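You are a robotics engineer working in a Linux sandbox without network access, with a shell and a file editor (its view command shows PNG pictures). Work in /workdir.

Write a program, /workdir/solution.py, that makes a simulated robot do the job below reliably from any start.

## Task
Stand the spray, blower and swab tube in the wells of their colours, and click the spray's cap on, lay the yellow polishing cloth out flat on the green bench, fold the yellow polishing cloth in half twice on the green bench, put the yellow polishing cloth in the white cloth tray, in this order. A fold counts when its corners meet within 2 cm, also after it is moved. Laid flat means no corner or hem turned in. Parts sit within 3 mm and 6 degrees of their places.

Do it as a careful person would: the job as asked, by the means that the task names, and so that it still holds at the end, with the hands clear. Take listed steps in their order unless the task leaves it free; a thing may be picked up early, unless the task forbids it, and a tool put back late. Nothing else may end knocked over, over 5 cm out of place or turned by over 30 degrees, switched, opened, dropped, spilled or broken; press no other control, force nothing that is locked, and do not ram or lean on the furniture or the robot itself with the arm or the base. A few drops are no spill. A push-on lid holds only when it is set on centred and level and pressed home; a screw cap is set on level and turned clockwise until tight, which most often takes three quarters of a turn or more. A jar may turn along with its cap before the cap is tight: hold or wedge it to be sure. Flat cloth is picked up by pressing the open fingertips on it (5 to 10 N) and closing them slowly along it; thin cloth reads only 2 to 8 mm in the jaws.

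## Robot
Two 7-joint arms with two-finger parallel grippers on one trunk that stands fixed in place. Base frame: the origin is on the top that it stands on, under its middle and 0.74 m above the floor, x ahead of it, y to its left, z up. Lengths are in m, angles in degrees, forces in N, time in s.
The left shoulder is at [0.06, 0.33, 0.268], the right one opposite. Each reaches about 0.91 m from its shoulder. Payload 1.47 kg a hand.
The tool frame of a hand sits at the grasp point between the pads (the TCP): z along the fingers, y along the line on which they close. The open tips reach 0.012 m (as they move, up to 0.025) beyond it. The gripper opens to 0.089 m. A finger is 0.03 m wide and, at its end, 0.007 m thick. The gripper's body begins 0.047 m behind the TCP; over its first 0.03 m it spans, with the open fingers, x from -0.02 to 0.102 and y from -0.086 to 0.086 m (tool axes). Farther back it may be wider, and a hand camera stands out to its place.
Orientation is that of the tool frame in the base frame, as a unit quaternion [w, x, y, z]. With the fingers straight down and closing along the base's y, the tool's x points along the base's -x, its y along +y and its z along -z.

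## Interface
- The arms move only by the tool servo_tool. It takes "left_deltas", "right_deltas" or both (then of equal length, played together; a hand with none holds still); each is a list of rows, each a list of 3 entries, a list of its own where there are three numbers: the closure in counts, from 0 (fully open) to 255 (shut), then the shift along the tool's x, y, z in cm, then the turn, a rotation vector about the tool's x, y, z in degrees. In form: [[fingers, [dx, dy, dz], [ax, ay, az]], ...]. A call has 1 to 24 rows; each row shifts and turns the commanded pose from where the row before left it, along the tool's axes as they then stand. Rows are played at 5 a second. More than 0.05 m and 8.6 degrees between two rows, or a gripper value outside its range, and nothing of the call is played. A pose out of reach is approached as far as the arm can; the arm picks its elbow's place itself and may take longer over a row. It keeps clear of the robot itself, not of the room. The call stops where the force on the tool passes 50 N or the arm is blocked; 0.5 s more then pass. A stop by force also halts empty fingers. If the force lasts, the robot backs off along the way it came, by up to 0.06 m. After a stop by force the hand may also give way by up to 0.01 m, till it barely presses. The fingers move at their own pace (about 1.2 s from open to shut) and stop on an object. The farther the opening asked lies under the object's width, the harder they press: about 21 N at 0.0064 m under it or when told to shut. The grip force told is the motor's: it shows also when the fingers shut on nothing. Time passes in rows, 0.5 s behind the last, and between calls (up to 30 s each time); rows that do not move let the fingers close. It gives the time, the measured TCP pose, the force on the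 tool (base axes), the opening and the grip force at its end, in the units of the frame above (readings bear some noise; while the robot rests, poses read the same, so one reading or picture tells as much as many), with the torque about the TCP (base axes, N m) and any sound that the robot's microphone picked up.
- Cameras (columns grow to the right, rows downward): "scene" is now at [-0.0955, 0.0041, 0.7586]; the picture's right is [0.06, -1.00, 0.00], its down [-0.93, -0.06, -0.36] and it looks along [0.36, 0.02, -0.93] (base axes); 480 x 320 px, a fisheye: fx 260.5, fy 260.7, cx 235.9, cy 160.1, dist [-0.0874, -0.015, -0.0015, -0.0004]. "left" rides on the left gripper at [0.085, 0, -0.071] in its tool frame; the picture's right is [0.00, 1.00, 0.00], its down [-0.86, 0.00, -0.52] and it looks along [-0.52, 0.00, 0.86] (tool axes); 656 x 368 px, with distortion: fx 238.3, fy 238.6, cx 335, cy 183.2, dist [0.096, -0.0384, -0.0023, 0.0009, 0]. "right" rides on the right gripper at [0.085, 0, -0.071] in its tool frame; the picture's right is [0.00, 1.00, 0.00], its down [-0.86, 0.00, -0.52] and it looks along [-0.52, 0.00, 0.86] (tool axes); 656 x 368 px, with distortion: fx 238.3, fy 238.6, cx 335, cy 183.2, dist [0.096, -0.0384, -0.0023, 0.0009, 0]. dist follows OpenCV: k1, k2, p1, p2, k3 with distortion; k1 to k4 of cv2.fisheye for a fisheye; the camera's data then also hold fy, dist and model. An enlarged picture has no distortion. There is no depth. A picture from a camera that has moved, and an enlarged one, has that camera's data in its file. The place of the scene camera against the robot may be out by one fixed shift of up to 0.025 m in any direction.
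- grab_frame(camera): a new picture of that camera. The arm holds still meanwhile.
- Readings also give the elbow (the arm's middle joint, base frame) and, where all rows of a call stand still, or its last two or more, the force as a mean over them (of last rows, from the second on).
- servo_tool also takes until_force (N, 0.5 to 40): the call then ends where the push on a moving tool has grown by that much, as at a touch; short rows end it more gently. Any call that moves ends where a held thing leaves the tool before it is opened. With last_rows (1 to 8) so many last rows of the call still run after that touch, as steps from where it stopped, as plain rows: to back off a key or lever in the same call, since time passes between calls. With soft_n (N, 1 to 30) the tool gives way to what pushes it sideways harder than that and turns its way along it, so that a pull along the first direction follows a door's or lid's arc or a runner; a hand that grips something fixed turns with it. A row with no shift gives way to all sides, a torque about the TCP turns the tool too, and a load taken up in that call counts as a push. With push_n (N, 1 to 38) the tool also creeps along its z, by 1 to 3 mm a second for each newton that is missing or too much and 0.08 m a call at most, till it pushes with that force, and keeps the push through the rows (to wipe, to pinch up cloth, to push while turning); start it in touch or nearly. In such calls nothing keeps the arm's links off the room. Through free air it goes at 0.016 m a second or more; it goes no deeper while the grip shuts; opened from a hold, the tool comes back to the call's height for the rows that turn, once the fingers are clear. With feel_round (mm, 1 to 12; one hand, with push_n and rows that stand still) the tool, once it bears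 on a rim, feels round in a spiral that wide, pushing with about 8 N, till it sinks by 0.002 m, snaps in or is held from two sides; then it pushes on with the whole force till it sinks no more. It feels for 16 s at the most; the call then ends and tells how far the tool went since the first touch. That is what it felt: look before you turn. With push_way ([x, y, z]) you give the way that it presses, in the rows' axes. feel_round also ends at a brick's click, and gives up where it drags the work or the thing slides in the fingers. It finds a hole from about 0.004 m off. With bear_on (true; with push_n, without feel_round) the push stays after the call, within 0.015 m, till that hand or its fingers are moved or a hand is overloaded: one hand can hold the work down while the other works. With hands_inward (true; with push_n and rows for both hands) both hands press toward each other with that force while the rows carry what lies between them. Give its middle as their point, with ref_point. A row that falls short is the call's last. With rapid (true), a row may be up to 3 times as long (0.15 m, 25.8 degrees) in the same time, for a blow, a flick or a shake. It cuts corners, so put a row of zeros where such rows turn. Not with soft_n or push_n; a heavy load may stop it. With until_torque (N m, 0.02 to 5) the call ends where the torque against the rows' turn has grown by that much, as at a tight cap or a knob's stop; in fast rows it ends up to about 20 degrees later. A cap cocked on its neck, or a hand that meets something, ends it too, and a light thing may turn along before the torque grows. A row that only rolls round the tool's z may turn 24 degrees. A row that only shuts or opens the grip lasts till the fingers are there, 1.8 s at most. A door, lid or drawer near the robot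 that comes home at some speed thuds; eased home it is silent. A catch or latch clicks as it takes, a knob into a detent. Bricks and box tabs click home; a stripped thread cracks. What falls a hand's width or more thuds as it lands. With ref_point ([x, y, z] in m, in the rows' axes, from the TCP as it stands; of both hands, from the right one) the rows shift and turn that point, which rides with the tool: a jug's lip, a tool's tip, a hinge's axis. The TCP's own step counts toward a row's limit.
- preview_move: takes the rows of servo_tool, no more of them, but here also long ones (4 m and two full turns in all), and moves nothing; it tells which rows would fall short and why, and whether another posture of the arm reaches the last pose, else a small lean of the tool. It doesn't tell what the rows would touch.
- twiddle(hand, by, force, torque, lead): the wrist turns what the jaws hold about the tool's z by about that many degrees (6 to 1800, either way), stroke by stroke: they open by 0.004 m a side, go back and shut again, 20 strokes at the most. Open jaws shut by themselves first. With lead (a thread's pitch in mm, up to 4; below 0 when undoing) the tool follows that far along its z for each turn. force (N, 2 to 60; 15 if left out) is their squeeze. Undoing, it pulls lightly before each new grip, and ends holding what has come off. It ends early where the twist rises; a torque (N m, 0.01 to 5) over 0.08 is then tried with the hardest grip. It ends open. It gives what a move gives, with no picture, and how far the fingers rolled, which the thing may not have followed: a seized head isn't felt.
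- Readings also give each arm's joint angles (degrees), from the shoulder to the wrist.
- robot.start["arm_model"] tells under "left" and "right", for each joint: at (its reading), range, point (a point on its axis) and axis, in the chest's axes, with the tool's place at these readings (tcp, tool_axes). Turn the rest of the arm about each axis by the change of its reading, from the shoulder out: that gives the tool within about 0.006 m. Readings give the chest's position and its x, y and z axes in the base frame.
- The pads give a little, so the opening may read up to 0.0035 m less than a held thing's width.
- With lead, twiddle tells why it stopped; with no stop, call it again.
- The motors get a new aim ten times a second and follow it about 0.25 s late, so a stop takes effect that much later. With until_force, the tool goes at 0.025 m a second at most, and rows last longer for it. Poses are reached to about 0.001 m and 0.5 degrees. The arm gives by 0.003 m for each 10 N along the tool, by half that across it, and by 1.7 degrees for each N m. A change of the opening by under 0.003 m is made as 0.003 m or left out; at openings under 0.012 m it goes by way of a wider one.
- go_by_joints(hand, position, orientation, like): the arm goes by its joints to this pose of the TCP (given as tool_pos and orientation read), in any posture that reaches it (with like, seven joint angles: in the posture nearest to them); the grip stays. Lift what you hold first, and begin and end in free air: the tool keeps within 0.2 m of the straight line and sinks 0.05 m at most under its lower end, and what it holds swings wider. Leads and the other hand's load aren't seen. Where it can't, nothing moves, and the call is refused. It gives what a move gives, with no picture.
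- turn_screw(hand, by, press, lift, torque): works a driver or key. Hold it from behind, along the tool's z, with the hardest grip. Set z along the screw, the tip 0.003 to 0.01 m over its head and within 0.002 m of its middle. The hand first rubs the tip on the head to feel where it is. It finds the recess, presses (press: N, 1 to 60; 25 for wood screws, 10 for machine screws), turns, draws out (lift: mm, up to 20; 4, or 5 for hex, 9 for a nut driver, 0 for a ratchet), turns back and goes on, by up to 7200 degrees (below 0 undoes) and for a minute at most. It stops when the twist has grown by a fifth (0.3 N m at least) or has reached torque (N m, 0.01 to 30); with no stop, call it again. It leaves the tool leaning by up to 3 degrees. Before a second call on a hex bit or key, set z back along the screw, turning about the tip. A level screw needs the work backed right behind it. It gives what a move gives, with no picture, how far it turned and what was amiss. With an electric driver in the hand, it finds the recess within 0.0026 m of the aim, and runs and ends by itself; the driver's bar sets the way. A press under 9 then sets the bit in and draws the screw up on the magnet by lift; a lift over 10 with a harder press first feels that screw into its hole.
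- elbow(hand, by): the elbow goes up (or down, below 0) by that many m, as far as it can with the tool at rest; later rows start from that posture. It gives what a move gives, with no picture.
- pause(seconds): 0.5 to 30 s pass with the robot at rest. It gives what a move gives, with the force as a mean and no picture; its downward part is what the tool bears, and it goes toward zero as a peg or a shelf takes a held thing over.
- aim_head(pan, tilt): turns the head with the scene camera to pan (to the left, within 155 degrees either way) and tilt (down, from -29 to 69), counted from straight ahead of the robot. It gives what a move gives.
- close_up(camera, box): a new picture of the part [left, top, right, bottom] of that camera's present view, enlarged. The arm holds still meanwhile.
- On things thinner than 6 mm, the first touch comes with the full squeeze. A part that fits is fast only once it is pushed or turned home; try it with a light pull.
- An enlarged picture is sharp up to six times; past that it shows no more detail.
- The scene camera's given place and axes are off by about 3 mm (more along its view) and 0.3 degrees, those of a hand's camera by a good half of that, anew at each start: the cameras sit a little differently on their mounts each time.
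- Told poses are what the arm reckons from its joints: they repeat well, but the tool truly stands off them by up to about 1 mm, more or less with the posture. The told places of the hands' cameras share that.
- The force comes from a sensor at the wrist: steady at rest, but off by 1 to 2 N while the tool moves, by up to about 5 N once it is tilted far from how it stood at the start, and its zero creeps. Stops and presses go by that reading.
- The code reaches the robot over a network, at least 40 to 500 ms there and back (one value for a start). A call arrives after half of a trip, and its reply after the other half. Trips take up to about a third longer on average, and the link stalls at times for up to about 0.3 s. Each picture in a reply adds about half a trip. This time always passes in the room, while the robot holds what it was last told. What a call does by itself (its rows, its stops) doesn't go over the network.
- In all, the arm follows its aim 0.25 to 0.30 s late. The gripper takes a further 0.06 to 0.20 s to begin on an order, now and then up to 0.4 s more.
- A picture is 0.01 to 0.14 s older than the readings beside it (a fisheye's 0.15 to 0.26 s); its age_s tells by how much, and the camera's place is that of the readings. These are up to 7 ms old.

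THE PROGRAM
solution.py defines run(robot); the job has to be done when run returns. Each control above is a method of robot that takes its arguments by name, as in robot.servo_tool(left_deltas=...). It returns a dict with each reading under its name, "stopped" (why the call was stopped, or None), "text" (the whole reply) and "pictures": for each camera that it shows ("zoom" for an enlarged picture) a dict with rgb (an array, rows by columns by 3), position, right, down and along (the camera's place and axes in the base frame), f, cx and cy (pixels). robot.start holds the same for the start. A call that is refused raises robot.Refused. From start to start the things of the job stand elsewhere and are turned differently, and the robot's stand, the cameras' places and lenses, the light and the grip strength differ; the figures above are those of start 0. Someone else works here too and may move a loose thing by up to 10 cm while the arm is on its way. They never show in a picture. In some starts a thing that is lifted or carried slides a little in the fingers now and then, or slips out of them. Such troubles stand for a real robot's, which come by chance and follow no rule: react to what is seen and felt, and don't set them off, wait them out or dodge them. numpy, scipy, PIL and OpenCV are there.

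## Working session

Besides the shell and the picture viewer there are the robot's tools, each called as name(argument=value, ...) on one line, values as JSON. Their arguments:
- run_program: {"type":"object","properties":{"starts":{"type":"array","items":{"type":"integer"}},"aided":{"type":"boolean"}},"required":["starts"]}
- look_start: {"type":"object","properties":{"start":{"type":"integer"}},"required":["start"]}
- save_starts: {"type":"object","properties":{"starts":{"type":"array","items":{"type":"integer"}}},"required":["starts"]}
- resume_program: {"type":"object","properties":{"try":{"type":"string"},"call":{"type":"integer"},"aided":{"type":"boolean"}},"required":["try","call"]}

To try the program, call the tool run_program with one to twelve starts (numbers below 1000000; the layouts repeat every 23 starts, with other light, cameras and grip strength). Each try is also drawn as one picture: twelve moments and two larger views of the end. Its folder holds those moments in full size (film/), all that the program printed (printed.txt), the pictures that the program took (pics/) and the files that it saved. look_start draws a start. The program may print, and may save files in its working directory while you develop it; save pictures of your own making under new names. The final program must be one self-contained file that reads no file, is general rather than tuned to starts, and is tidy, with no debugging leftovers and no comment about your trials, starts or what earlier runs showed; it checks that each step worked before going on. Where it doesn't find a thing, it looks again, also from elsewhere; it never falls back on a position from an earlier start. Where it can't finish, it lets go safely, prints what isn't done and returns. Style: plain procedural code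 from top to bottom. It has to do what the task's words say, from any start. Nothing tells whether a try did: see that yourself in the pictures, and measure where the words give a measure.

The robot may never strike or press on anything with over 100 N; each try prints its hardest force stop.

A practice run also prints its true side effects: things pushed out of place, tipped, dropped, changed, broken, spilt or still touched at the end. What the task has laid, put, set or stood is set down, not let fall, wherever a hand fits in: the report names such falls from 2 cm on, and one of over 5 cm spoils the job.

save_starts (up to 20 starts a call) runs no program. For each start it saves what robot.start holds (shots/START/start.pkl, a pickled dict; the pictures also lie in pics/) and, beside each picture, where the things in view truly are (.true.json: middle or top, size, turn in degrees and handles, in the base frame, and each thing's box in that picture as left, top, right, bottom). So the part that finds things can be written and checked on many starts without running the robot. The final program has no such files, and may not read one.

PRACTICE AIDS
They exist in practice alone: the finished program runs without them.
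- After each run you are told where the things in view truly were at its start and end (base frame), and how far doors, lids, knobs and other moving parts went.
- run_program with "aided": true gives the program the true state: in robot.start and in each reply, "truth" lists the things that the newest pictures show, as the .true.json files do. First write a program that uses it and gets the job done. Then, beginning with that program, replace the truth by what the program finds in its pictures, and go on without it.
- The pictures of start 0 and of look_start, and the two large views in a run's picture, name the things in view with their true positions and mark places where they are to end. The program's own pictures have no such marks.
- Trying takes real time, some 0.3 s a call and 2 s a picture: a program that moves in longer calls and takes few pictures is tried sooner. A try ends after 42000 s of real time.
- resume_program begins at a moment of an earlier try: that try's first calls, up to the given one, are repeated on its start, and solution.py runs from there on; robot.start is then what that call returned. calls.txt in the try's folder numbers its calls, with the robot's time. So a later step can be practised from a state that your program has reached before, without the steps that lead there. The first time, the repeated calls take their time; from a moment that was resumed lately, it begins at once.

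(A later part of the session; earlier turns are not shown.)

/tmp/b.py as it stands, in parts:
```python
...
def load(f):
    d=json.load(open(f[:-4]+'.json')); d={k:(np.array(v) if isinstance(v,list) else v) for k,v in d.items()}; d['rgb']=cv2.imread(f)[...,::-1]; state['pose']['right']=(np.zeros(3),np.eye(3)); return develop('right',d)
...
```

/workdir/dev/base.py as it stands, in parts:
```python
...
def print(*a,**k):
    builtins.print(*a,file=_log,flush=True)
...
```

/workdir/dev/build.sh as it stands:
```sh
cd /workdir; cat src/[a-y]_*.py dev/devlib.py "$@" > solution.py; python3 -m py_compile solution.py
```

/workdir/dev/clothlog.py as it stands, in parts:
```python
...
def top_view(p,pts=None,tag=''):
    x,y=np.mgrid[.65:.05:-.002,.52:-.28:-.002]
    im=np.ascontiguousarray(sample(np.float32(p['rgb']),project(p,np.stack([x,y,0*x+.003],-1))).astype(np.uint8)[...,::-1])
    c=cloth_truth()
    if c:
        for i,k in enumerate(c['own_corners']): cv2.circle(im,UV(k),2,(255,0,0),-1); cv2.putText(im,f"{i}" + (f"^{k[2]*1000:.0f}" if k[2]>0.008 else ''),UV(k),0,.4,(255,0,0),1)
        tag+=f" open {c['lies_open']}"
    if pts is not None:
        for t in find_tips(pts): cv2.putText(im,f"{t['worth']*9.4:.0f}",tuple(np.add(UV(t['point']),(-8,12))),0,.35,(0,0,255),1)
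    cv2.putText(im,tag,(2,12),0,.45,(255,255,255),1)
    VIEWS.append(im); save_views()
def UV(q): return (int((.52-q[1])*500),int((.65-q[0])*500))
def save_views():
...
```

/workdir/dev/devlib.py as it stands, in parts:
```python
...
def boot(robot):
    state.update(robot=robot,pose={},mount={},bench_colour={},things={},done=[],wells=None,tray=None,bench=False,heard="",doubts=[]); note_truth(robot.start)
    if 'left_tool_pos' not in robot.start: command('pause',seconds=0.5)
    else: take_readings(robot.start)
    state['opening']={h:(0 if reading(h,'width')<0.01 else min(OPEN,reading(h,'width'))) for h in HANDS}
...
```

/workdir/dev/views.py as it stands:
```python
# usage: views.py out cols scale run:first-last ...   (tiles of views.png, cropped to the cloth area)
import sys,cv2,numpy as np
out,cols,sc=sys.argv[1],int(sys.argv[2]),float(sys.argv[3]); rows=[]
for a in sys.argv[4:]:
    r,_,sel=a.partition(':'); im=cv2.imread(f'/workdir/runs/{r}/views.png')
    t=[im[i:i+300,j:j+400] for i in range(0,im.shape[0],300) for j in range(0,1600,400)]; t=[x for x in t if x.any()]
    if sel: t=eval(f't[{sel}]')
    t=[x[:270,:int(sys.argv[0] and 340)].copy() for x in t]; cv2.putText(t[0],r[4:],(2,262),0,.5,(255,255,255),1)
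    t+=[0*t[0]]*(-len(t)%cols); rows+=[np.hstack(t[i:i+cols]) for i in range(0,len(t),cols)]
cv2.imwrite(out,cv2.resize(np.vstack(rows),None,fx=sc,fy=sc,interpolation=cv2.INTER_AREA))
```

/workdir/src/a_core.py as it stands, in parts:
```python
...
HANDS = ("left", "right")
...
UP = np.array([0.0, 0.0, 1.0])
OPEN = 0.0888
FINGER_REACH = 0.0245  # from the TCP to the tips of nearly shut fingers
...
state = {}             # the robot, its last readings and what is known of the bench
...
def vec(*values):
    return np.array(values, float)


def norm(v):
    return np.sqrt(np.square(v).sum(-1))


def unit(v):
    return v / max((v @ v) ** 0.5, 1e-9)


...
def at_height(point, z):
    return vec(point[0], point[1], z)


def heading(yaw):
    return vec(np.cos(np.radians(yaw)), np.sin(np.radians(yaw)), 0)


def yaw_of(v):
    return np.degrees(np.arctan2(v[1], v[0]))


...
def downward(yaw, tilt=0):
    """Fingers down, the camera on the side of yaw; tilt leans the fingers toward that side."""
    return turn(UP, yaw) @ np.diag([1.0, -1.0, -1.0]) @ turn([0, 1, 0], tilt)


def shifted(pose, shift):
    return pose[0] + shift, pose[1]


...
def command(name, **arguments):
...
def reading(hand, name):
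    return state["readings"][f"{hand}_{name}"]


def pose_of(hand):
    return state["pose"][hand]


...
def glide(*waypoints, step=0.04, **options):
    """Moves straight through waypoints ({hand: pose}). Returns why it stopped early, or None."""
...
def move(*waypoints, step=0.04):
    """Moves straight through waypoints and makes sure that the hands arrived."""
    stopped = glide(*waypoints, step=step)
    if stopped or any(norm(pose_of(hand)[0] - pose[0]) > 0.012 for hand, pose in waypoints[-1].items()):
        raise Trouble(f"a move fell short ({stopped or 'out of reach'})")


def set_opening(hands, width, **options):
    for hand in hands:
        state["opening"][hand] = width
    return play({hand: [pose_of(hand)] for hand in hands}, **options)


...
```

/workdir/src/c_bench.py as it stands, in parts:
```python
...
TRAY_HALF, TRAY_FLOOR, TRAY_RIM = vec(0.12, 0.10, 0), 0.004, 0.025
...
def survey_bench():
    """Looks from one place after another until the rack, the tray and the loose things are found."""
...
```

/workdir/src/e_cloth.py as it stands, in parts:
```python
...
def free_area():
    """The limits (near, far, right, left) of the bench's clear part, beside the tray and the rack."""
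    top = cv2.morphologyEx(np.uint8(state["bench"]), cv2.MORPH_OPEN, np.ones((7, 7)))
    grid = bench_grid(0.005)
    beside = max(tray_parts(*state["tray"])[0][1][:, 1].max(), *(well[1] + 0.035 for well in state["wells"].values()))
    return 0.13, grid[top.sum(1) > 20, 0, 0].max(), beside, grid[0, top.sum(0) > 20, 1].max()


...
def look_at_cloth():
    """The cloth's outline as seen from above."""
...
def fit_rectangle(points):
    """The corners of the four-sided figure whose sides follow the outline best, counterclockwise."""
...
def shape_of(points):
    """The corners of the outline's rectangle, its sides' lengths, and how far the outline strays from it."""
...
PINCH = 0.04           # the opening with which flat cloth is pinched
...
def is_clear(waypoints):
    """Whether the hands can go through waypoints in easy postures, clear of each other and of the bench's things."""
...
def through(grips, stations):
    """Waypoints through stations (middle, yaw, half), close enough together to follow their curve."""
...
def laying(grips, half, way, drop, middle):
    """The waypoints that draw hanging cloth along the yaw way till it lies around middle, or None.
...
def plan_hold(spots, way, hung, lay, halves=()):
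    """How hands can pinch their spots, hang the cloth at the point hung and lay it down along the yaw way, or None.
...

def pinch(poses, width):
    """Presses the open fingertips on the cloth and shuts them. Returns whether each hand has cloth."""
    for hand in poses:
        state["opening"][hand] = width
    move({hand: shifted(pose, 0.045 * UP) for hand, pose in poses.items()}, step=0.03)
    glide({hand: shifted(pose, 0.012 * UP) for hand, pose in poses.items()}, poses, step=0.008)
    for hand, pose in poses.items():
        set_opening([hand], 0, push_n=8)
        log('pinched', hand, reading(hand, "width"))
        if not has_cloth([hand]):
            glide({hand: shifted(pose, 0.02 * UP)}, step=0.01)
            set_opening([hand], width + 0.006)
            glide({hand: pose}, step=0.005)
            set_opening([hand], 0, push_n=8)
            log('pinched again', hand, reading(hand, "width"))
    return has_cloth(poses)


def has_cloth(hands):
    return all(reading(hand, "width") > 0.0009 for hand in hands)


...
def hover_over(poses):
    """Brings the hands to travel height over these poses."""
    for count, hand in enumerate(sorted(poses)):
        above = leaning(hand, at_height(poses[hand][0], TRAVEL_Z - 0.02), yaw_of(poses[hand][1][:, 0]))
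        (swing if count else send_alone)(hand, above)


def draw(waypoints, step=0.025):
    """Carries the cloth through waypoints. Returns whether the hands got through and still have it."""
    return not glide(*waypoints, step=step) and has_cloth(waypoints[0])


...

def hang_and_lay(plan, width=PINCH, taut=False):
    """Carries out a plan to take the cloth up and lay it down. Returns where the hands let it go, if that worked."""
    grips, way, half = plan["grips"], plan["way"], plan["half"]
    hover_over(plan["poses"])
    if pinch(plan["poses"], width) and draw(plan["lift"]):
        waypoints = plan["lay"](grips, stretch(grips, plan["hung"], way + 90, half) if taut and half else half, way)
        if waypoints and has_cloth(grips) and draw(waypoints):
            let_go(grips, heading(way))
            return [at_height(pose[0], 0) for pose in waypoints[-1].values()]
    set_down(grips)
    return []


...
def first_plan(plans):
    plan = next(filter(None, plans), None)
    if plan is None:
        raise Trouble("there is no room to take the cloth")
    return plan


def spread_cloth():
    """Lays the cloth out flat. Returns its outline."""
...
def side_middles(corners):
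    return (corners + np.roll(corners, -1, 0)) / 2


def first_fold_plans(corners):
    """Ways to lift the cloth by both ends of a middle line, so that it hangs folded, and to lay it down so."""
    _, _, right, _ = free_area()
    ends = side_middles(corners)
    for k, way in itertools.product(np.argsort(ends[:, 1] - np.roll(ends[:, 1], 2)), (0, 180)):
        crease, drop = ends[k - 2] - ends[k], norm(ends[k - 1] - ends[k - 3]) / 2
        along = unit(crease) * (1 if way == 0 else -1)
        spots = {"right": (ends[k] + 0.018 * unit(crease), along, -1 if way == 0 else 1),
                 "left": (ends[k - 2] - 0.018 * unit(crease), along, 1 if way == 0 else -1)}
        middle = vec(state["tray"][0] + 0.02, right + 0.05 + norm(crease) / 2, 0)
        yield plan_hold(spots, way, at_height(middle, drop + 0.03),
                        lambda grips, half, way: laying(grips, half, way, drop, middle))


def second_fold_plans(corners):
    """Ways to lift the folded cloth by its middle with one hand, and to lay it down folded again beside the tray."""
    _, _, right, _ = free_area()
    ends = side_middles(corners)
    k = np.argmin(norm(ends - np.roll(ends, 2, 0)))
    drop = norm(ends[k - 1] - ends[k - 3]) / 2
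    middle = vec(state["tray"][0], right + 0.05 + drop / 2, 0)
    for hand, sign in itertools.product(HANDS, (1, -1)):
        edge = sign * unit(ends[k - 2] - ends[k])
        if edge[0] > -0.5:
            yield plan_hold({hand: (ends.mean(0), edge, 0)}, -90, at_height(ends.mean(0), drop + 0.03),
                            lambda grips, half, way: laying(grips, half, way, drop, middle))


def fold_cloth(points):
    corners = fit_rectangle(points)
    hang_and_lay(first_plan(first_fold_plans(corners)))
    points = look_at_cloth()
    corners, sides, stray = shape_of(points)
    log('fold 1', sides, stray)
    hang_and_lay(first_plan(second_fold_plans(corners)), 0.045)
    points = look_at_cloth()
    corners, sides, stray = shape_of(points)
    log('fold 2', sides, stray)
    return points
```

View /tmp/m.png

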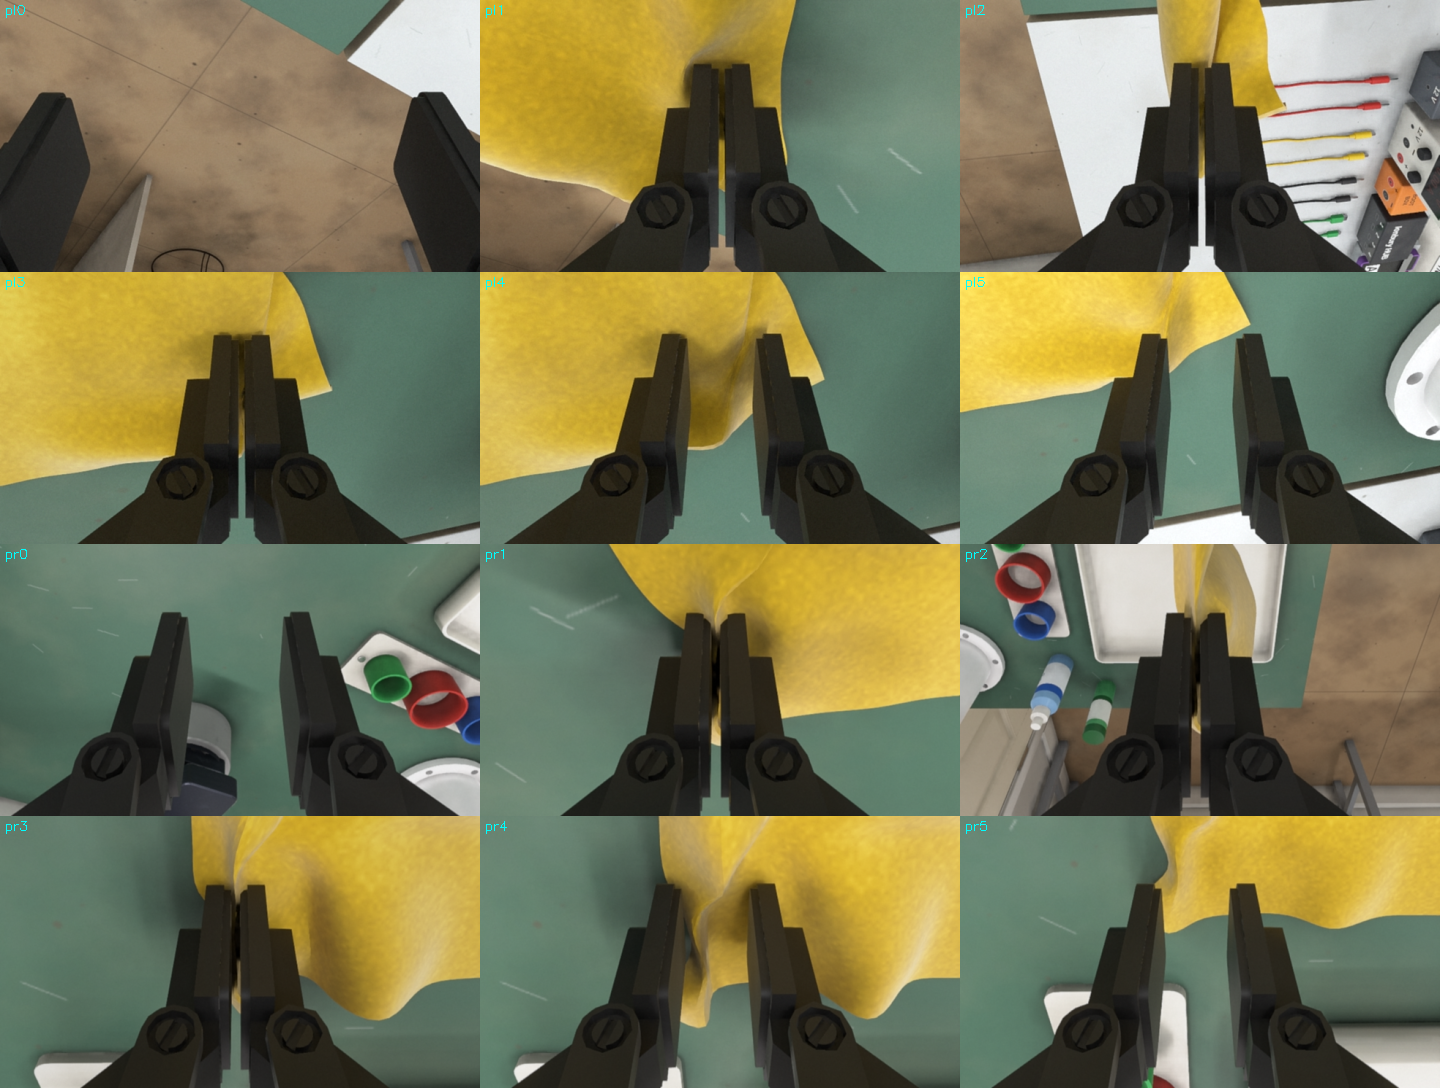

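```bash
cd /workdir; python3 - <<'EOF'
s=open('src/e_cloth.py').read()
a=s.index('def pinch(poses'); b=s.index('def has_cloth')
s=s[:a]+'''def press_fingers(hand, width, force, shift=np.zeros(3)):
    """Presses the fingertips down, and then brings them to an opening while the hand shifts."""
    before, after = (int(round(255 * (1 - opening / OPEN))) for opening in (state["opening"][hand], width))
    steps = 8 if shift.any() else 1
    rows = [[before, [0, 0, 0], [0, 0, 0]]] * 3 + [
        [int(before + (after - before) * (k + 1) / steps), (100 * shift @ pose_of(hand)[1] / steps).tolist(), [0, 0, 0]]
        for k in range(steps)]
    state["opening"][hand] = width
    command("servo_tool", **{f"{hand}_deltas": rows}, push_n=force)


def pinch(poses, layers):
    """Presses the open fingertips on the cloth and shuts them. Returns whether each hand has all its layers.

    Layers move together only under a light press."""
    poses = {hand: shifted(pose, 0.0012 * layers * UP) for hand, pose in poses.items()}
    for hand in poses:
        state["opening"][hand] = PINCH + 0.004 * (layers - 1)
    move({hand: shifted(pose, 0.045 * UP) for hand, pose in poses.items()}, step=0.03)
    glide({hand: shifted(pose, 0.012 * UP) for hand, pose in poses.items()}, poses, step=0.008)
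    for hand, pose in poses.items():
        press_fingers(hand, 0, 7 if layers == 1 else 4)
        log('pinched', hand, reading(hand, "width"), pose_of(hand)[0][2])
        if not has_cloth([hand], layers):
            glide({hand: shifted(pose, 0.01 * UP)}, step=0.01)
            set_opening([hand], PINCH + 0.004 * layers + 0.002)
            glide({hand: pose}, step=0.005)
            press_fingers(hand, 0, 7 if layers == 1 else 3)
            log('pinched again', hand, reading(hand, "width"))
    return has_cloth(poses)


'''+s[b:]
s=s.replace('''def has_cloth(hands):
    return all(reading(hand, "width") > 0.0009 for hand in hands)''','''def has_cloth(hands, layers=1):
    return all(reading(hand, "width") > {1: 0.0007, 2: 0.0034, 4: 0.006}[layers] for hand in hands)''')
s=s.replace("def hang_and_lay(plan, width=PINCH, taut=False):","def hang_and_lay(plan, layers=1, taut=False):").replace('pinch(plan["poses"], width)','pinch(plan["poses"], layers)')
a=s.index('def first_fold_plans')
s=s[:a]+'''def first_fold_plans(corners):
    """Ways to lift the cloth by both ends of a middle line, so that it hangs folded, and to lay it down so."""
    _, _, right, _ = free_area()
    ends = side_middles(corners)
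    for k, way in itertools.product(np.argsort(ends[:, 1] - np.roll(ends[:, 1], 2)), (0, 180)):
        crease, drop = ends[k - 2] - ends[k], norm(ends[k - 1] - ends[k - 3]) / 2
        if (norm(crease) > 2 * drop) != (state["option"] == "A"):
            continue
        along = unit(crease) * (1 if way == 0 else -1)
        spots = {"right": (ends[k] + 0.018 * unit(crease), along, -1 if way == 0 else 1),
                 "left": (ends[k - 2] - 0.018 * unit(crease), along, 1 if way == 0 else -1)}
        middle = vec(state["tray"][0] + 0.02, right + 0.05 + norm(crease) / 2, 0)
        yield plan_hold(spots, way, at_height(middle, drop + 0.02),
                        lambda grips, half, way: laying(grips, half, way, drop, middle))


def second_fold_plans(corners, first_way):
    """Ways to lift the folded cloth by its middle with one hand, and to lay it down folded again beside the tray."""
    _, _, right, _ = free_area()
    ends = side_middles(corners)
    k = np.argmin(norm(ends - np.roll(ends, 2, 0)))
    drop = norm(ends[k - 1] - ends[k - 3]) / 2
    middle = vec(state["tray"][0], right + 0.13, 0)
    for hand, sign in itertools.product(HANDS, (1, -1)):
        edge = sign * unit(ends[k - 2] - ends[k])
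        way = -90 if state["option"] == "B" else 180 * (edge @ heading(first_way) > 0)
        if edge[0] > 0 or state["option"] == "A":
            yield plan_hold({hand: (ends.mean(0), edge, 0)}, way, at_height(ends.mean(0), drop + 0.02),
                            lambda grips, half, way: laying(grips, half, way, drop, middle))


def fold_cloth(points):
    plan = first_plan(first_fold_plans(fit_rectangle(points)))
    hang_and_lay(plan)
    points = look_at_cloth()
    corners, sides, stray = shape_of(points)
    log('fold 1', sides, stray)
    hang_and_lay(first_plan(second_fold_plans(corners, plan["way"])), 2)
    points = look_at_cloth()
    corners, sides, stray = shape_of(points)
    log('fold 2', sides, stray)
    return points


def stow_cloth(points):
    """Draws the folded cloth by its nearest long edge over the rim and into the tray."""
    x, y, yaw = state["tray"]
    way = min((yaw + 90, yaw - 90), key=lambda way: heading(way)[1])
    ends = side_middles(fit_rectangle(points))
    k = np.argmax(ends @ heading(way))
    out, length = unit(ends[k] - ends[k - 2]), norm(ends[k] - ends[k - 2])
    start, gathered = ends[k] - 0.03 * out, 0.056
    end = vec(x, y, TRAY_FLOOR) + (length / 2 - gathered) * heading(way)
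    grips = {"right": (0, 0)}
    poses = {"right": (start + (FINGER_REACH + 0.0015) * UP, downward(yaw_of(out) + 90))}
    waypoints = through(grips, [(start + 0.015 * out + 0.04 * UP, yaw_of(out) + 90, 0),
                                (vec(x, y, 0.05) - 0.11 * heading(way), way + 90, 0),
                                (at_height(end, 0.04), way + 90, 0), (end + 0.008 * UP, way + 90, 0)])
    log('stow clear', is_clear([poses] + waypoints))
    hover_over(poses)
    if pinch(poses, 4) and draw(waypoints, step=0.015):
        press_fingers("right", gathered, 3, gathered / 2 * heading(way))
        glide({"right": shifted(pose_of("right"), 0.06 * UP)}, step=0.015)
    look_at_cloth()
'''
open('src/e_cloth.py','w').write(s)
EOF
cat > dev/e16.py <<'EOF'
def run(robot):
    boot(robot)
    try:
        survey_bench(); state['option']='AB'[int(state['tray'][1]*20+100.9)%2]; log(state['option'])
        pts=spread_cloth(); log('FLAT'); stow_cloth(fold_cloth(pts))
    except Trouble as t: log('TROUBLE',t); print(t)
EOF
sed -i 's/x,y=np.mgrid\[.65:.05:-.002,.52:-.28:-.002\]/x,y=np.mgrid[.65:.05:-.002,.46:-.34:-.002]/; s/return (int((.52-q\[1\])\*500)/return (int((.46-q[1])*500)/' dev/clothlog.py
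sed -i 's/x\[:270,:int(sys.argv\[0\] and 340)\]/x[:260]/; s/(2,262)/(2,252)/' dev/views.py
sh dev/build.sh dev/clothlog.py dev/e16.py
cat > /tmp/f.py <<'EOF'
exec(open('/workdir/dev/off.py').read())
def log(*a): pass
for opt in 'AB':
  for run,i in (('022_start2',-1),('022_start7',-1),('022_start19',-1),('022_start19',3),('024_start16',2)):
    o=pickle.load(open(f'runs/{run}/out.pkl','rb')); state.update(o['state'],option=opt); pts=o['shots'][i]['pts']
    c=fit_rectangle(pts); p=first_plan(first_fold_plans(c)); print(opt,state['tray'].round(2),int(state['tray'][1]*20+100.9)%2,p['grips'],p['way'],end=' ')
    w=p['lay'](p['grips'],p['half'],p['way']); print([x['left'][0].round(2).tolist() for x in w[::len(w)-1]])
    m=at_height(p['hung'],0); d=p['hung'][2]-.02; h=p['half']+.018
    c=m+vec([d/2,h,0],[-d/2,h,0],[-d/2,-h,0],[d/2,-h,0]); p=first_plan(second_fold_plans(c,p['way'])); print('    ',p['grips'],p['way'],end=' ')
    w=p['lay'](p['grips'],p['half'],p['way']); print([list(x.values())[0][0].round(2).tolist() for x in w[::len(w)-1]])
EOF
python3 /tmp/f.py
```

```text
A [  0.43  -0.22 180.19] 0 {'right': (-1, 0), 'left': (1, 0)} 0 [[0.27, 0.32, 0.17], [0.52, 0.32, 0.03]]
     {'left': (0, 0)} 180 [[0.64, 0.04, 0.21], [0.34, 0.04, 0.03]]
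A [  0.38  -0.27 179.98] 1 {'right': (-1, 0), 'left': (1, 0)} 0 [[0.22, 0.26, 0.17], [0.47, 0.27, 0.03]]
     {'left': (0, 0)} 180 [[0.59, -0.01, 0.21], [0.29, -0.01, 0.03]]
A [ 0.43 -0.17  0.04] 1 {'right': (-1, 0), 'left': (1, 0)} 0 [[0.27, 0.37, 0.17], [0.52, 0.37, 0.03]]
     {'left': (0, 0)} 180 [[0.64, 0.09, 0.21], [0.33, 0.09, 0.03]]
A [ 0.43 -0.17  0.04] 1 {'right': (-1, 0), 'left': (1, 0)} 0 [[0.27, 0.36, 0.17], [0.52, 0.36, 0.03]]
     {'left': (0, 0)} 180 [[0.64, 0.09, 0.21], [0.34, 0.09, 0.03]]
A [ 0.43 -0.22  0.08] 0 {'right': (-1, 0), 'left': (1, 0)} 0 [[0.27, 0.31, 0.17], [0.52, 0.32, 0.03]]
     {'left': (0, 0)} 180 [[0.64, 0.04, 0.21], [0.34, 0.04, 0.03]]
B [  0.43  -0.22 180.19] 0 {'right': (-1, 180), 'left': (1, 180)} 0 [[0.25, 0.22, 0.21], [0.54, 0.23, 0.03]]
     {'left': (0, 0)} -90 [[0.43, 0.23, 0.17], [0.43, -0.03, 0.03]]
B [  0.38  -0.27 179.98] 1 {'right': (-1, 0), 'left': (1, 0)} 0 [[0.2, 0.18, 0.21], [0.49, 0.19, 0.03]]
     {'left': (0, 0)} -90 [[0.38, 0.18, 0.17], [0.38, -0.08, 0.03]]
B [ 0.43 -0.17  0.04] 1 {'right': (-1, 180), 'left': (1, 180)} 0 [[0.25, 0.28, 0.21], [0.54, 0.29, 0.03]]
     {'left': (0, 0)} -90 [[0.43, 0.28, 0.17], [0.43, 0.02, 0.03]]
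B [ 0.43 -0.17  0.04] 1 {'right': (-1, 0), 'left': (1, 0)} 0 [[0.25, 0.29, 0.21], [0.54, 0.29, 0.03]]
     {'left': (0, 0)} -90 [[0.43, 0.28, 0.17], [0.43, 0.02, 0.03]]
B [ 0.43 -0.22  0.08] 0 {'right': (-1, 0), 'left': (1, 180)} 0 [[0.25, 0.22, 0.21], [0.54, 0.23, 0.03]]
     {'left': (0, 0)} -90 [[0.43, 0.23, 0.17], [0.43, -0.03, 0.03]]
```

run_program(starts=[6,9,17,21,1,12,18,19], aided=true)

```text
start 6: the program ran to its end; ended at 294 s after 109 calls; force stops 0; side effects: none; picture: runs/028_start6/film.png
truly, at the start (base frame, m): dust blower middle [0.415, -0.375, 0.063], turned 36.0 degrees; swab tube middle [0.543, -0.376, 0.045], turned 139.0 degrees; spray cap middle [0.154, -0.214, 0.015], turned -44.0 degrees; yellow polishing cloth middle [0.298, 0.138, 0.019], its own corners [[0.346, 0.118, 0.001], [0.392, 0.181, 0.006], [0.191, 0.151, 0.003], [0.254, 0.013, 0.001]], 25% lying open; green bench top [0.21, 0.0, 0.0], turned 90.0 degrees; white cloth tray top [0.43, -0.22, 0.004], turned 90.0 degrees; white cloth tray middle [0.43, -0.22, 0.013], turned 90.0 degrees
truly, at the end (base frame, m): cleaner spray middle [0.263, -0.387, 0.055], turned 149.0 degrees; dust blower middle [0.415, -0.375, 0.063], turned 36.0 degrees; swab tube middle [0.543, -0.376, 0.045], turned 139.0 degrees; spray cap middle [0.154, -0.214, 0.015], turned -44.0 degrees; yellow polishing cloth middle [0.448, -0.156, 0.019], its own corners [[0.521, -0.025, 0.001], [0.498, 0.001, 0.001], [0.511, -0.154, 0.005], [0.53, -0.181, 0.015]], 27% lying open; green bench top [0.21, 0.0, 0.0], turned 90.0 degrees; white cloth tray top [0.43, -0.22, 0.004], turned 90.0 degrees; white cloth tray middle [0.43, -0.22, 0.013], turned 90.0 degrees

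start 9: the program ran to its end; ended at 425 s after 179 calls; force stops 0; side effects: none; picture: runs/028_start9/film.png
truly, at the start (base frame, m): cleaner spray middle [0.203, -0.342, 0.055], turned -89.0 degrees; dust blower middle [0.344, -0.393, 0.063], turned -61.0 degrees; swab tube middle [0.261, -0.39, 0.045], turned -66.0 degrees; spray cap middle [0.014, -0.199, 0.015], turned 40.0 degrees; yellow polishing cloth middle [0.216, 0.13, 0.019], its own corners [[0.243, 0.078, 0.001], [0.318, 0.108, 0.011], [0.146, 0.215, 0.003], [0.12, 0.033, 0.001]], 24% lying open; green bench top [0.16, 0.0, 0.0], turned 90.0 degrees; white cloth tray top [0.38, -0.22, 0.004], turned 90.0 degrees; white cloth tray middle [0.38, -0.22, 0.013], turned 90.0 degrees; door lever middle [-0.272, -0.611, 0.281], turned to -0.0 degrees (shut 0.0, open 40.0); door middle [-0.272, -0.9, 0.259], turned to 0.0 degrees (shut 0.0, open 100.0)
truly, at the end (base frame, m): cleaner spray middle [0.203, -0.342, 0.055], turned -89.0 degrees; dust blower middle [0.344, -0.393, 0.063], turned -61.0 degrees; swab tube middle [0.261, -0.39, 0.045], turned -66.0 degrees; spray cap middle [0.014, -0.199, 0.015], turned 40.0 degrees; yellow polishing cloth middle [0.38, -0.148, 0.017], its own corners [[0.318, 0.026, 0.002], [0.351, 0.009, 0.003], [0.463, -0.136, 0.011], [0.455, -0.158, 0.011]], 32% lying open; green bench top [0.16, 0.0, 0.0], turned 90.0 degrees; white cloth tray top [0.38, -0.22, 0.004], turned 90.0 degrees; white cloth tray middle [0.38, -0.22, 0.013], turned 90.0 degrees
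truly, parts that move: door lever turns from 0 (shut) to 40 (open) degrees: -0 at the start, -0 to -0 on the way, -0 at the end; door turns from 0 (shut) to 100 (open) degrees: 0 at the start, 0 to 0 on the way, 0 at the end

start 17: the program ran to its end; ended at 84 s after 41 calls; force stops 1, the hardest at 81 N; side effects: none; picture: runs/028_start17/film.png
truly, at the start (base frame, m): cleaner spray middle [0.101, -0.21, 0.055], turned 106.0 degrees; dust blower middle [0.357, -0.373, 0.063], turned 86.0 degrees; swab tube middle [0.201, -0.371, 0.045], turned -9.0 degrees; spray cap middle [0.261, -0.353, 0.015], turned 5.0 degrees; yellow polishing cloth middle [0.283, 0.134, 0.019], its own corners [[0.352, 0.101, 0.001], [0.394, 0.172, 0.011], [0.196, 0.188, 0.002], [0.257, 0.045, 0.001]], 24% lying open; green bench top [0.21, 0.0, 0.0], turned 90.0 degrees; white cloth tray top [0.43, -0.22, 0.004], turned 90.0 degrees; white cloth tray middle [0.43, -0.22, 0.013], turned 90.0 degrees
truly, at the end (base frame, m): cleaner spray middle [0.101, -0.21, 0.055], turned 106.0 degrees; dust blower middle [0.357, -0.373, 0.063], turned 86.0 degrees; swab tube middle [0.201, -0.371, 0.045], turned -9.0 degrees; spray cap middle [0.261, -0.353, 0.015], turned 5.0 degrees; yellow polishing cloth middle [0.559, 0.912, 0.012], its own corners [[0.449, 0.867, 0.013], [0.595, 0.819, 0.004], [0.476, 1.017, 0.001], [0.605, 0.977, 0.001]], 29% lying open; green bench top [0.21, 0.0, 0.0], turned 90.0 degrees; white cloth tray top [0.43, -0.22, 0.004], turned 90.0 degrees; white cloth tray middle [0.43, -0.22, 0.013], turned 90.0 degrees
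a move fell short (stopped (right hand): the force on the tool passed its limit at 81 N (the readings are from after the stop); the commanded pose is now the measured one)

start 21: the program ran to its end; ended at 246 s after 110 calls; force stops 0; side effects: none; picture: runs/028_start21/film.png
truly, at the start (base frame, m): cleaner spray middle [0.315, -0.373, 0.055], turned -102.0 degrees; dust blower middle [0.145, -0.223, 0.063], turned 19.0 degrees; swab tube middle [0.537, -0.401, 0.045], turned 49.0 degrees; spray cap middle [0.206, -0.355, 0.015], turned -85.0 degrees; yellow polishing cloth middle [0.302, 0.193, 0.016], its own corners [[0.341, 0.164, 0.001], [0.418, 0.191, 0.008], [0.239, 0.26, 0.001], [0.214, 0.093, 0.001]], 24% lying open; green bench top [0.21, 0.0, 0.0], turned 90.0 degrees; white cloth tray top [0.43, -0.22, 0.004], turned 90.0 degrees; white cloth tray middle [0.43, -0.22, 0.013], turned 90.0 degrees
truly, at the end (base frame, m): cleaner spray middle [0.315, -0.373, 0.055], turned -102.0 degrees; dust blower middle [0.145, -0.223, 0.063], turned 19.0 degrees; swab tube middle [0.537, -0.401, 0.045], turned 49.0 degrees; spray cap middle [0.206, -0.355, 0.015], turned -85.0 degrees; yellow polishing cloth middle [0.426, -0.222, 0.013], its own corners [[0.486, -0.135, 0.007], [0.51, -0.146, 0.008], [0.521, -0.139, 0.013], [0.486, -0.178, 0.022]], 25% lying open; green bench top [0.21, 0.0, 0.0], turned 90.0 degrees; white cloth tray top [0.43, -0.22, 0.004], turned 90.0 degrees; white cloth tray middle [0.43, -0.22, 0.013], turned 90.0 degrees

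start 1: the program ran to its end; ended at 144 s after 61 calls; force stops 0; side effects: none; picture: runs/028_start1/film.png
truly, at the start (base frame, m): cleaner spray middle [0.275, -0.362, 0.055], turned 29.0 degrees; dust blower middle [0.118, -0.224, 0.063], turned -90.0 degrees; swab tube middle [0.587, -0.326, 0.045], turned -157.0 degrees; spray cap middle [0.51, -0.358, 0.015], turned -42.0 degrees; yellow polishing cloth middle [0.262, 0.199, 0.02], its own corners [[0.325, 0.157, 0.001], [0.372, 0.218, 0.014], [0.195, 0.275, 0.001], [0.24, 0.071, 0.003]], 23% lying open; green bench top [0.21, 0.05, 0.0], turned 90.0 degrees; white cloth tray top [0.43, -0.17, 0.004], turned 90.0 degrees; white cloth tray middle [0.43, -0.17, 0.013], turned 90.0 degrees
truly, at the end (base frame, m): cleaner spray middle [0.275, -0.362, 0.055], turned 29.0 degrees; dust blower middle [0.118, -0.224, 0.063], turned -90.0 degrees; swab tube middle [0.587, -0.326, 0.045], turned -157.0 degrees; spray cap middle [0.51, -0.358, 0.015], turned -42.0 degrees; yellow polishing cloth middle [0.45, 0.184, 0.002], its own corners [[0.305, 0.003, 0.001], [0.589, -0.002, 0.003], [0.592, 0.368, 0.001], [0.308, 0.374, 0.008]], 96% lying open; green bench top [0.21, 0.05, 0.0], turned 90.0 degrees; white cloth tray top [0.43, -0.17, 0.004], turned 90.0 degrees; white cloth tray middle [0.43, -0.17, 0.013], turned 90.0 degrees
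there is no room to take the cloth

start 12: the program ran to its end; ended at 152 s after 61 calls; force stops 0; side effects: none; picture: runs/028_start12/film.png
truly, at the start (base frame, m): cleaner spray middle [0.241, -0.262, 0.055], turned 45.0 degrees; dust blower middle [0.027, -0.126, 0.063], turned -64.0 degrees; swab tube middle [0.388, -0.328, 0.045], turned 174.0 degrees; spray cap middle [0.553, -0.341, 0.015], turned 82.0 degrees; yellow polishing cloth middle [0.362, 0.184, 0.019], its own corners [[0.398, 0.154, 0.001], [0.467, 0.185, 0.015], [0.318, 0.245, 0.001], [0.305, 0.075, 0.001]], 22% lying open; green bench top [0.21, 0.05, 0.0], turned 90.0 degrees; white cloth tray top [0.43, -0.17, 0.004], turned 90.0 degrees; white cloth tray middle [0.43, -0.17, 0.013], turned 90.0 degrees
truly, at the end (base frame, m): cleaner spray middle [0.241, -0.262, 0.055], turned 45.0 degrees; dust blower middle [0.027, -0.126, 0.063], turned -64.0 degrees; swab tube middle [0.388, -0.328, 0.045], turned 174.0 degrees; spray cap middle [0.553, -0.341, 0.015], turned 82.0 degrees; yellow polishing cloth middle [0.451, 0.183, 0.002], its own corners [[0.305, -0.004, 0.001], [0.588, 0.0, 0.002], [0.588, 0.364, 0.015], [0.307, 0.372, 0.004]], 97% lying open; green bench top [0.21, 0.05, 0.0], turned 90.0 degrees; white cloth tray top [0.43, -0.17, 0.004], turned 90.0 degrees; white cloth tray middle [0.43, -0.17, 0.013], turned 90.0 degrees
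there is no room to take the cloth

start 18: the program ran to its end; ended at 359 s after 152 calls; force stops 0; side effects: none; picture: runs/028_start18/film.png
truly, at the start (base frame, m): cleaner spray middle [0.188, -0.338, 0.055], turned -24.0 degrees; dust blower middle [0.473, -0.451, 0.063], turned -47.0 degrees; swab tube middle [0.31, -0.411, 0.045], turned 64.0 degrees; spray cap middle [0.243, -0.44, 0.015], turned -172.0 degrees; yellow polishing cloth middle [0.316, 0.202, 0.018], its own corners [[0.364, 0.147, 0.001], [0.434, 0.197, 0.01], [0.25, 0.262, 0.014], [0.23, 0.115, 0.001]], 23% lying open; green bench top [0.21, -0.05, 0.0], turned 90.0 degrees; white cloth tray top [0.43, -0.27, 0.004], turned 90.0 degrees; white cloth tray middle [0.43, -0.27, 0.013], turned 90.0 degrees; door lever middle [-0.222, -0.661, 0.281], turned to -0.0 degrees (shut 0.0, open 40.0); door middle [-0.222, -0.95, 0.259], turned to 0.0 degrees (shut 0.0, open 100.0)
truly, at the end (base frame, m): cleaner spray middle [0.188, -0.338, 0.055], turned -24.0 degrees; dust blower middle [0.473, -0.451, 0.063], turned -47.0 degrees; swab tube middle [0.31, -0.411, 0.045], turned 64.0 degrees; spray cap middle [0.243, -0.44, 0.015], turned -172.0 degrees; yellow polishing cloth middle [0.428, -0.257, 0.01], its own corners [[0.342, -0.217, 0.01], [0.334, -0.191, 0.007], [0.348, -0.183, 0.008], [0.358, -0.189, 0.021]], 25% lying open; green bench top [0.21, -0.05, 0.0], turned 90.0 degrees; white cloth tray top [0.43, -0.27, 0.004], turned 90.0 degrees; white cloth tray middle [0.43, -0.27, 0.013], turned 90.0 degrees
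truly, parts that move: door lever turns from 0 (shut) to 40 (open) degrees: -0 at the start, -0 to -0 on the way, -0 at the end; door turns from 0 (shut) to 100 (open) degrees: 0 at the start, 0 to 0 on the way, 0 at the end

start 19: the program ran to its end; ended at 211 s after 83 calls; force stops 0; side effects: none; picture: runs/028_start19/film.png
truly, at the start (base frame, m): cleaner spray middle [0.1, -0.163, 0.055], turned -161.0 degrees; dust blower middle [0.336, -0.329, 0.063], turned -29.0 degrees; swab tube middle [0.531, -0.327, 0.045], turned -180.0 degrees; spray cap middle [0.187, -0.33, 0.015], turned -66.0 degrees; yellow polishing cloth middle [0.355, 0.182, 0.015], its own corners [[0.393, 0.137, 0.001], [0.463, 0.152, 0.015], [0.268, 0.284, 0.002], [0.252, 0.098, 0.001]], 27% lying open; green bench top [0.21, 0.05, 0.0], turned 90.0 degrees; white cloth tray top [0.43, -0.17, 0.004], turned 90.0 degrees; white cloth tray middle [0.43, -0.17, 0.013], turned 90.0 degrees
truly, at the end (base frame, m): cleaner spray middle [0.1, -0.163, 0.055], turned -161.0 degrees; dust blower middle [0.336, -0.329, 0.063], turned -29.0 degrees; swab tube middle [0.531, -0.327, 0.045], turned -180.0 degrees; spray cap middle [0.187, -0.33, 0.015], turned -66.0 degrees; yellow polishing cloth middle [0.43, -0.163, 0.012], its own corners [[0.379, -0.095, 0.007], [0.349, -0.096, 0.006], [0.332, -0.094, 0.01], [0.36, -0.097, 0.005]], 23% lying open; green bench top [0.21, 0.05, 0.0], turned 90.0 degrees; white cloth tray top [0.43, -0.17, 0.004], turned 90.0 degrees; white cloth tray middle [0.43, -0.17, 0.013], turned 90.0 degrees
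```

```bash
cd /workdir; r=$(ls -d runs/*_start21 | tail -1); r=${r:5:3}; python3 dev/views.py /tmp/m.png 7 0.56 ${r}_start{6,9,17,21};  python3 dev/views.py /tmp/m2.png 7 0.56 ${r}_start{1,12,18,19}; for s in 6 9 17 21 1 12 18 19; do echo == $s; sed -n '/FLAT/,$p' runs/${r}_start$s/log.txt | sed 's/\[\[.*\]\]//' | cut -c1-110; done
```

```text
== 6
[61 156s 377r] FLAT
[66 174s 418r] pinched right 0.0029 0.0265
[67 177s 434r] pinched left 0.0023 0.0297
[76 200s 501r] cloth open 0.51 top 0.014  sides [0.009 0.374 0.008 0.373]
[76 200s 501r] fold 1 [0.3826 0.1483 0.3758 0.149 ] 0.007444763713767904
[80 214s 533r] pinched left 0.0029 0.0265
[84 225s 572r] pinched again left 0.0043
[93 247s 658r] cloth open 0.28 top 0.032  sides [0.029 0.007 0.035 0.014]
[93 247s 658r] fold 2 [0.153  0.2021 0.1524 0.2052] 0.016194704363883945
[93 247s 658r] stow clear True
[98 264s 704r] pinched right 0.0032 0.0284
[102 276s 755r] pinched again right 0.0035
[109 294s 823r] cloth open 0.27 top 0.046  sides [0.035 0.156 0.034 0.157]
== 9
[138 324s 845r] FLAT
[143 337s 871r] pinched right 0.0022 0.0267
[144 343s 918r] pinched left 0.003 0.0263
[153 362s 999r] cloth open 0.51 top 0.018  sides [0.01  0.371 0.023 0.363]
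[153 362s 999r] fold 1 [0.3832 0.1484 0.3771 0.1503] 0.006693657640121522
[157 374s 1056r] pinched left 0.0048 0.0269
[166 395s 1189r] cloth open 0.27 top 0.023  sides [0.045 0.014 0.024 0.044]
[166 395s 1189r] fold 2 [0.2088 0.1717 0.1789 0.1563] 0.016971143289622126
[166 395s 1189r] stow clear True
[171 408s 1232r] pinched right 0.0107 0.0292
[179 425s 1309r] cloth open 0.32 top 0.046  sides [0.037 0.183 0.023 0.23 ]
== 17
== 21
[61 138s 365r] FLAT
[66 151s 385r] pinched right 0.0025 0.0264
[67 157s 421r] pinched left 0.0071 0.0271
[76 175s 484r] cloth open 0.45 top 0.015  sides [0.031 0.374 0.025 0.369]
[76 175s 484r] fold 1 [0.381  0.137  0.3756 0.1358] 0.01034314428748455
[80 184s 503r] pinched left 0.0019 0.0267
[84 190s 526r] pinched again left 0.0031
[93 211s 599r] cloth open 0.25 top 0.033  sides [0.029 0.013 0.041 0.034]
[93 211s 599r] fold 2 [0.1328 0.2012 0.1624 0.2077] 0.011375117637709103
[93 211s 599r] stow clear True
[98 223s 622r] pinched right 0.004 0.031
[102 229s 652r] pinched again right 0.0059
[110 246s 705r] cloth open 0.25 top 0.046  sides [0.026 0.014 0.053 0.046]
== 1
[61 143s 352r] FLAT
[61 143s 353r] TROUBLE there is no room to take the cloth
== 12
[61 151s 392r] FLAT
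[61 151s 392r] TROUBLE there is no room to take the cloth
== 18
[107 251s 713r] FLAT
[112 263s 726r] pinched right 0.0024 0.0262
[113 269s 749r] pinched left 0.0029 0.0265
[123 291s 815r] cloth open 0.53 top 0.016  sides [0.292 0.043 0.291 0.03 ]
[123 291s 815r] fold 1 [0.3082 0.1965 0.3024 0.1823] 0.017495120718879393
[127 304s 882r] pinched left 0.0036 0.0271
[135 321s 980r] cloth open 0.26 top 0.027  sides [0.031 0.035 0.017 0.03 ]
[135 321s 980r] fold 2 [0.1888 0.1549 0.1906 0.1617] 0.006589876566098478
[135 321s 980r] stow clear True
[140 335s 1034r] pinched right 0.004 0.0341
[144 342s 1114r] pinched again right 0.0096
[152 359s 1206r] cloth open 0.25 top 0.033  sides [0.027 0.016 0.017 0.034]
== 19
[43 104s 257r] FLAT
[48 120s 291r] pinched right 0.0025 0.0269
[49 127s 320r] pinched left 0.0029 0.0263
[59 149s 380r] cloth open 0.51 top 0.016  sides [0.297 0.021 0.292 0.04 ]
[59 149s 380r] fold 1 [0.194  0.3042 0.1817 0.3104] 0.018429795595137435
[63 161s 425r] pinched left 0.0036 0.0269
[71 177s 488r] cloth open 0.25 top 0.033  sides [0.03  0.017 0.083 0.05 ]
[71 177s 489r] fold 2 [0.1626 0.1683 0.155  0.183 ] 0.006323981034635266
[71 177s 489r] stow clear True
[76 194s 537r] pinched right 0.0068 0.0287
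[83 210s 589r] cloth open 0.23 top 0.04  sides [0.03  0.018 0.029 0.019]
```

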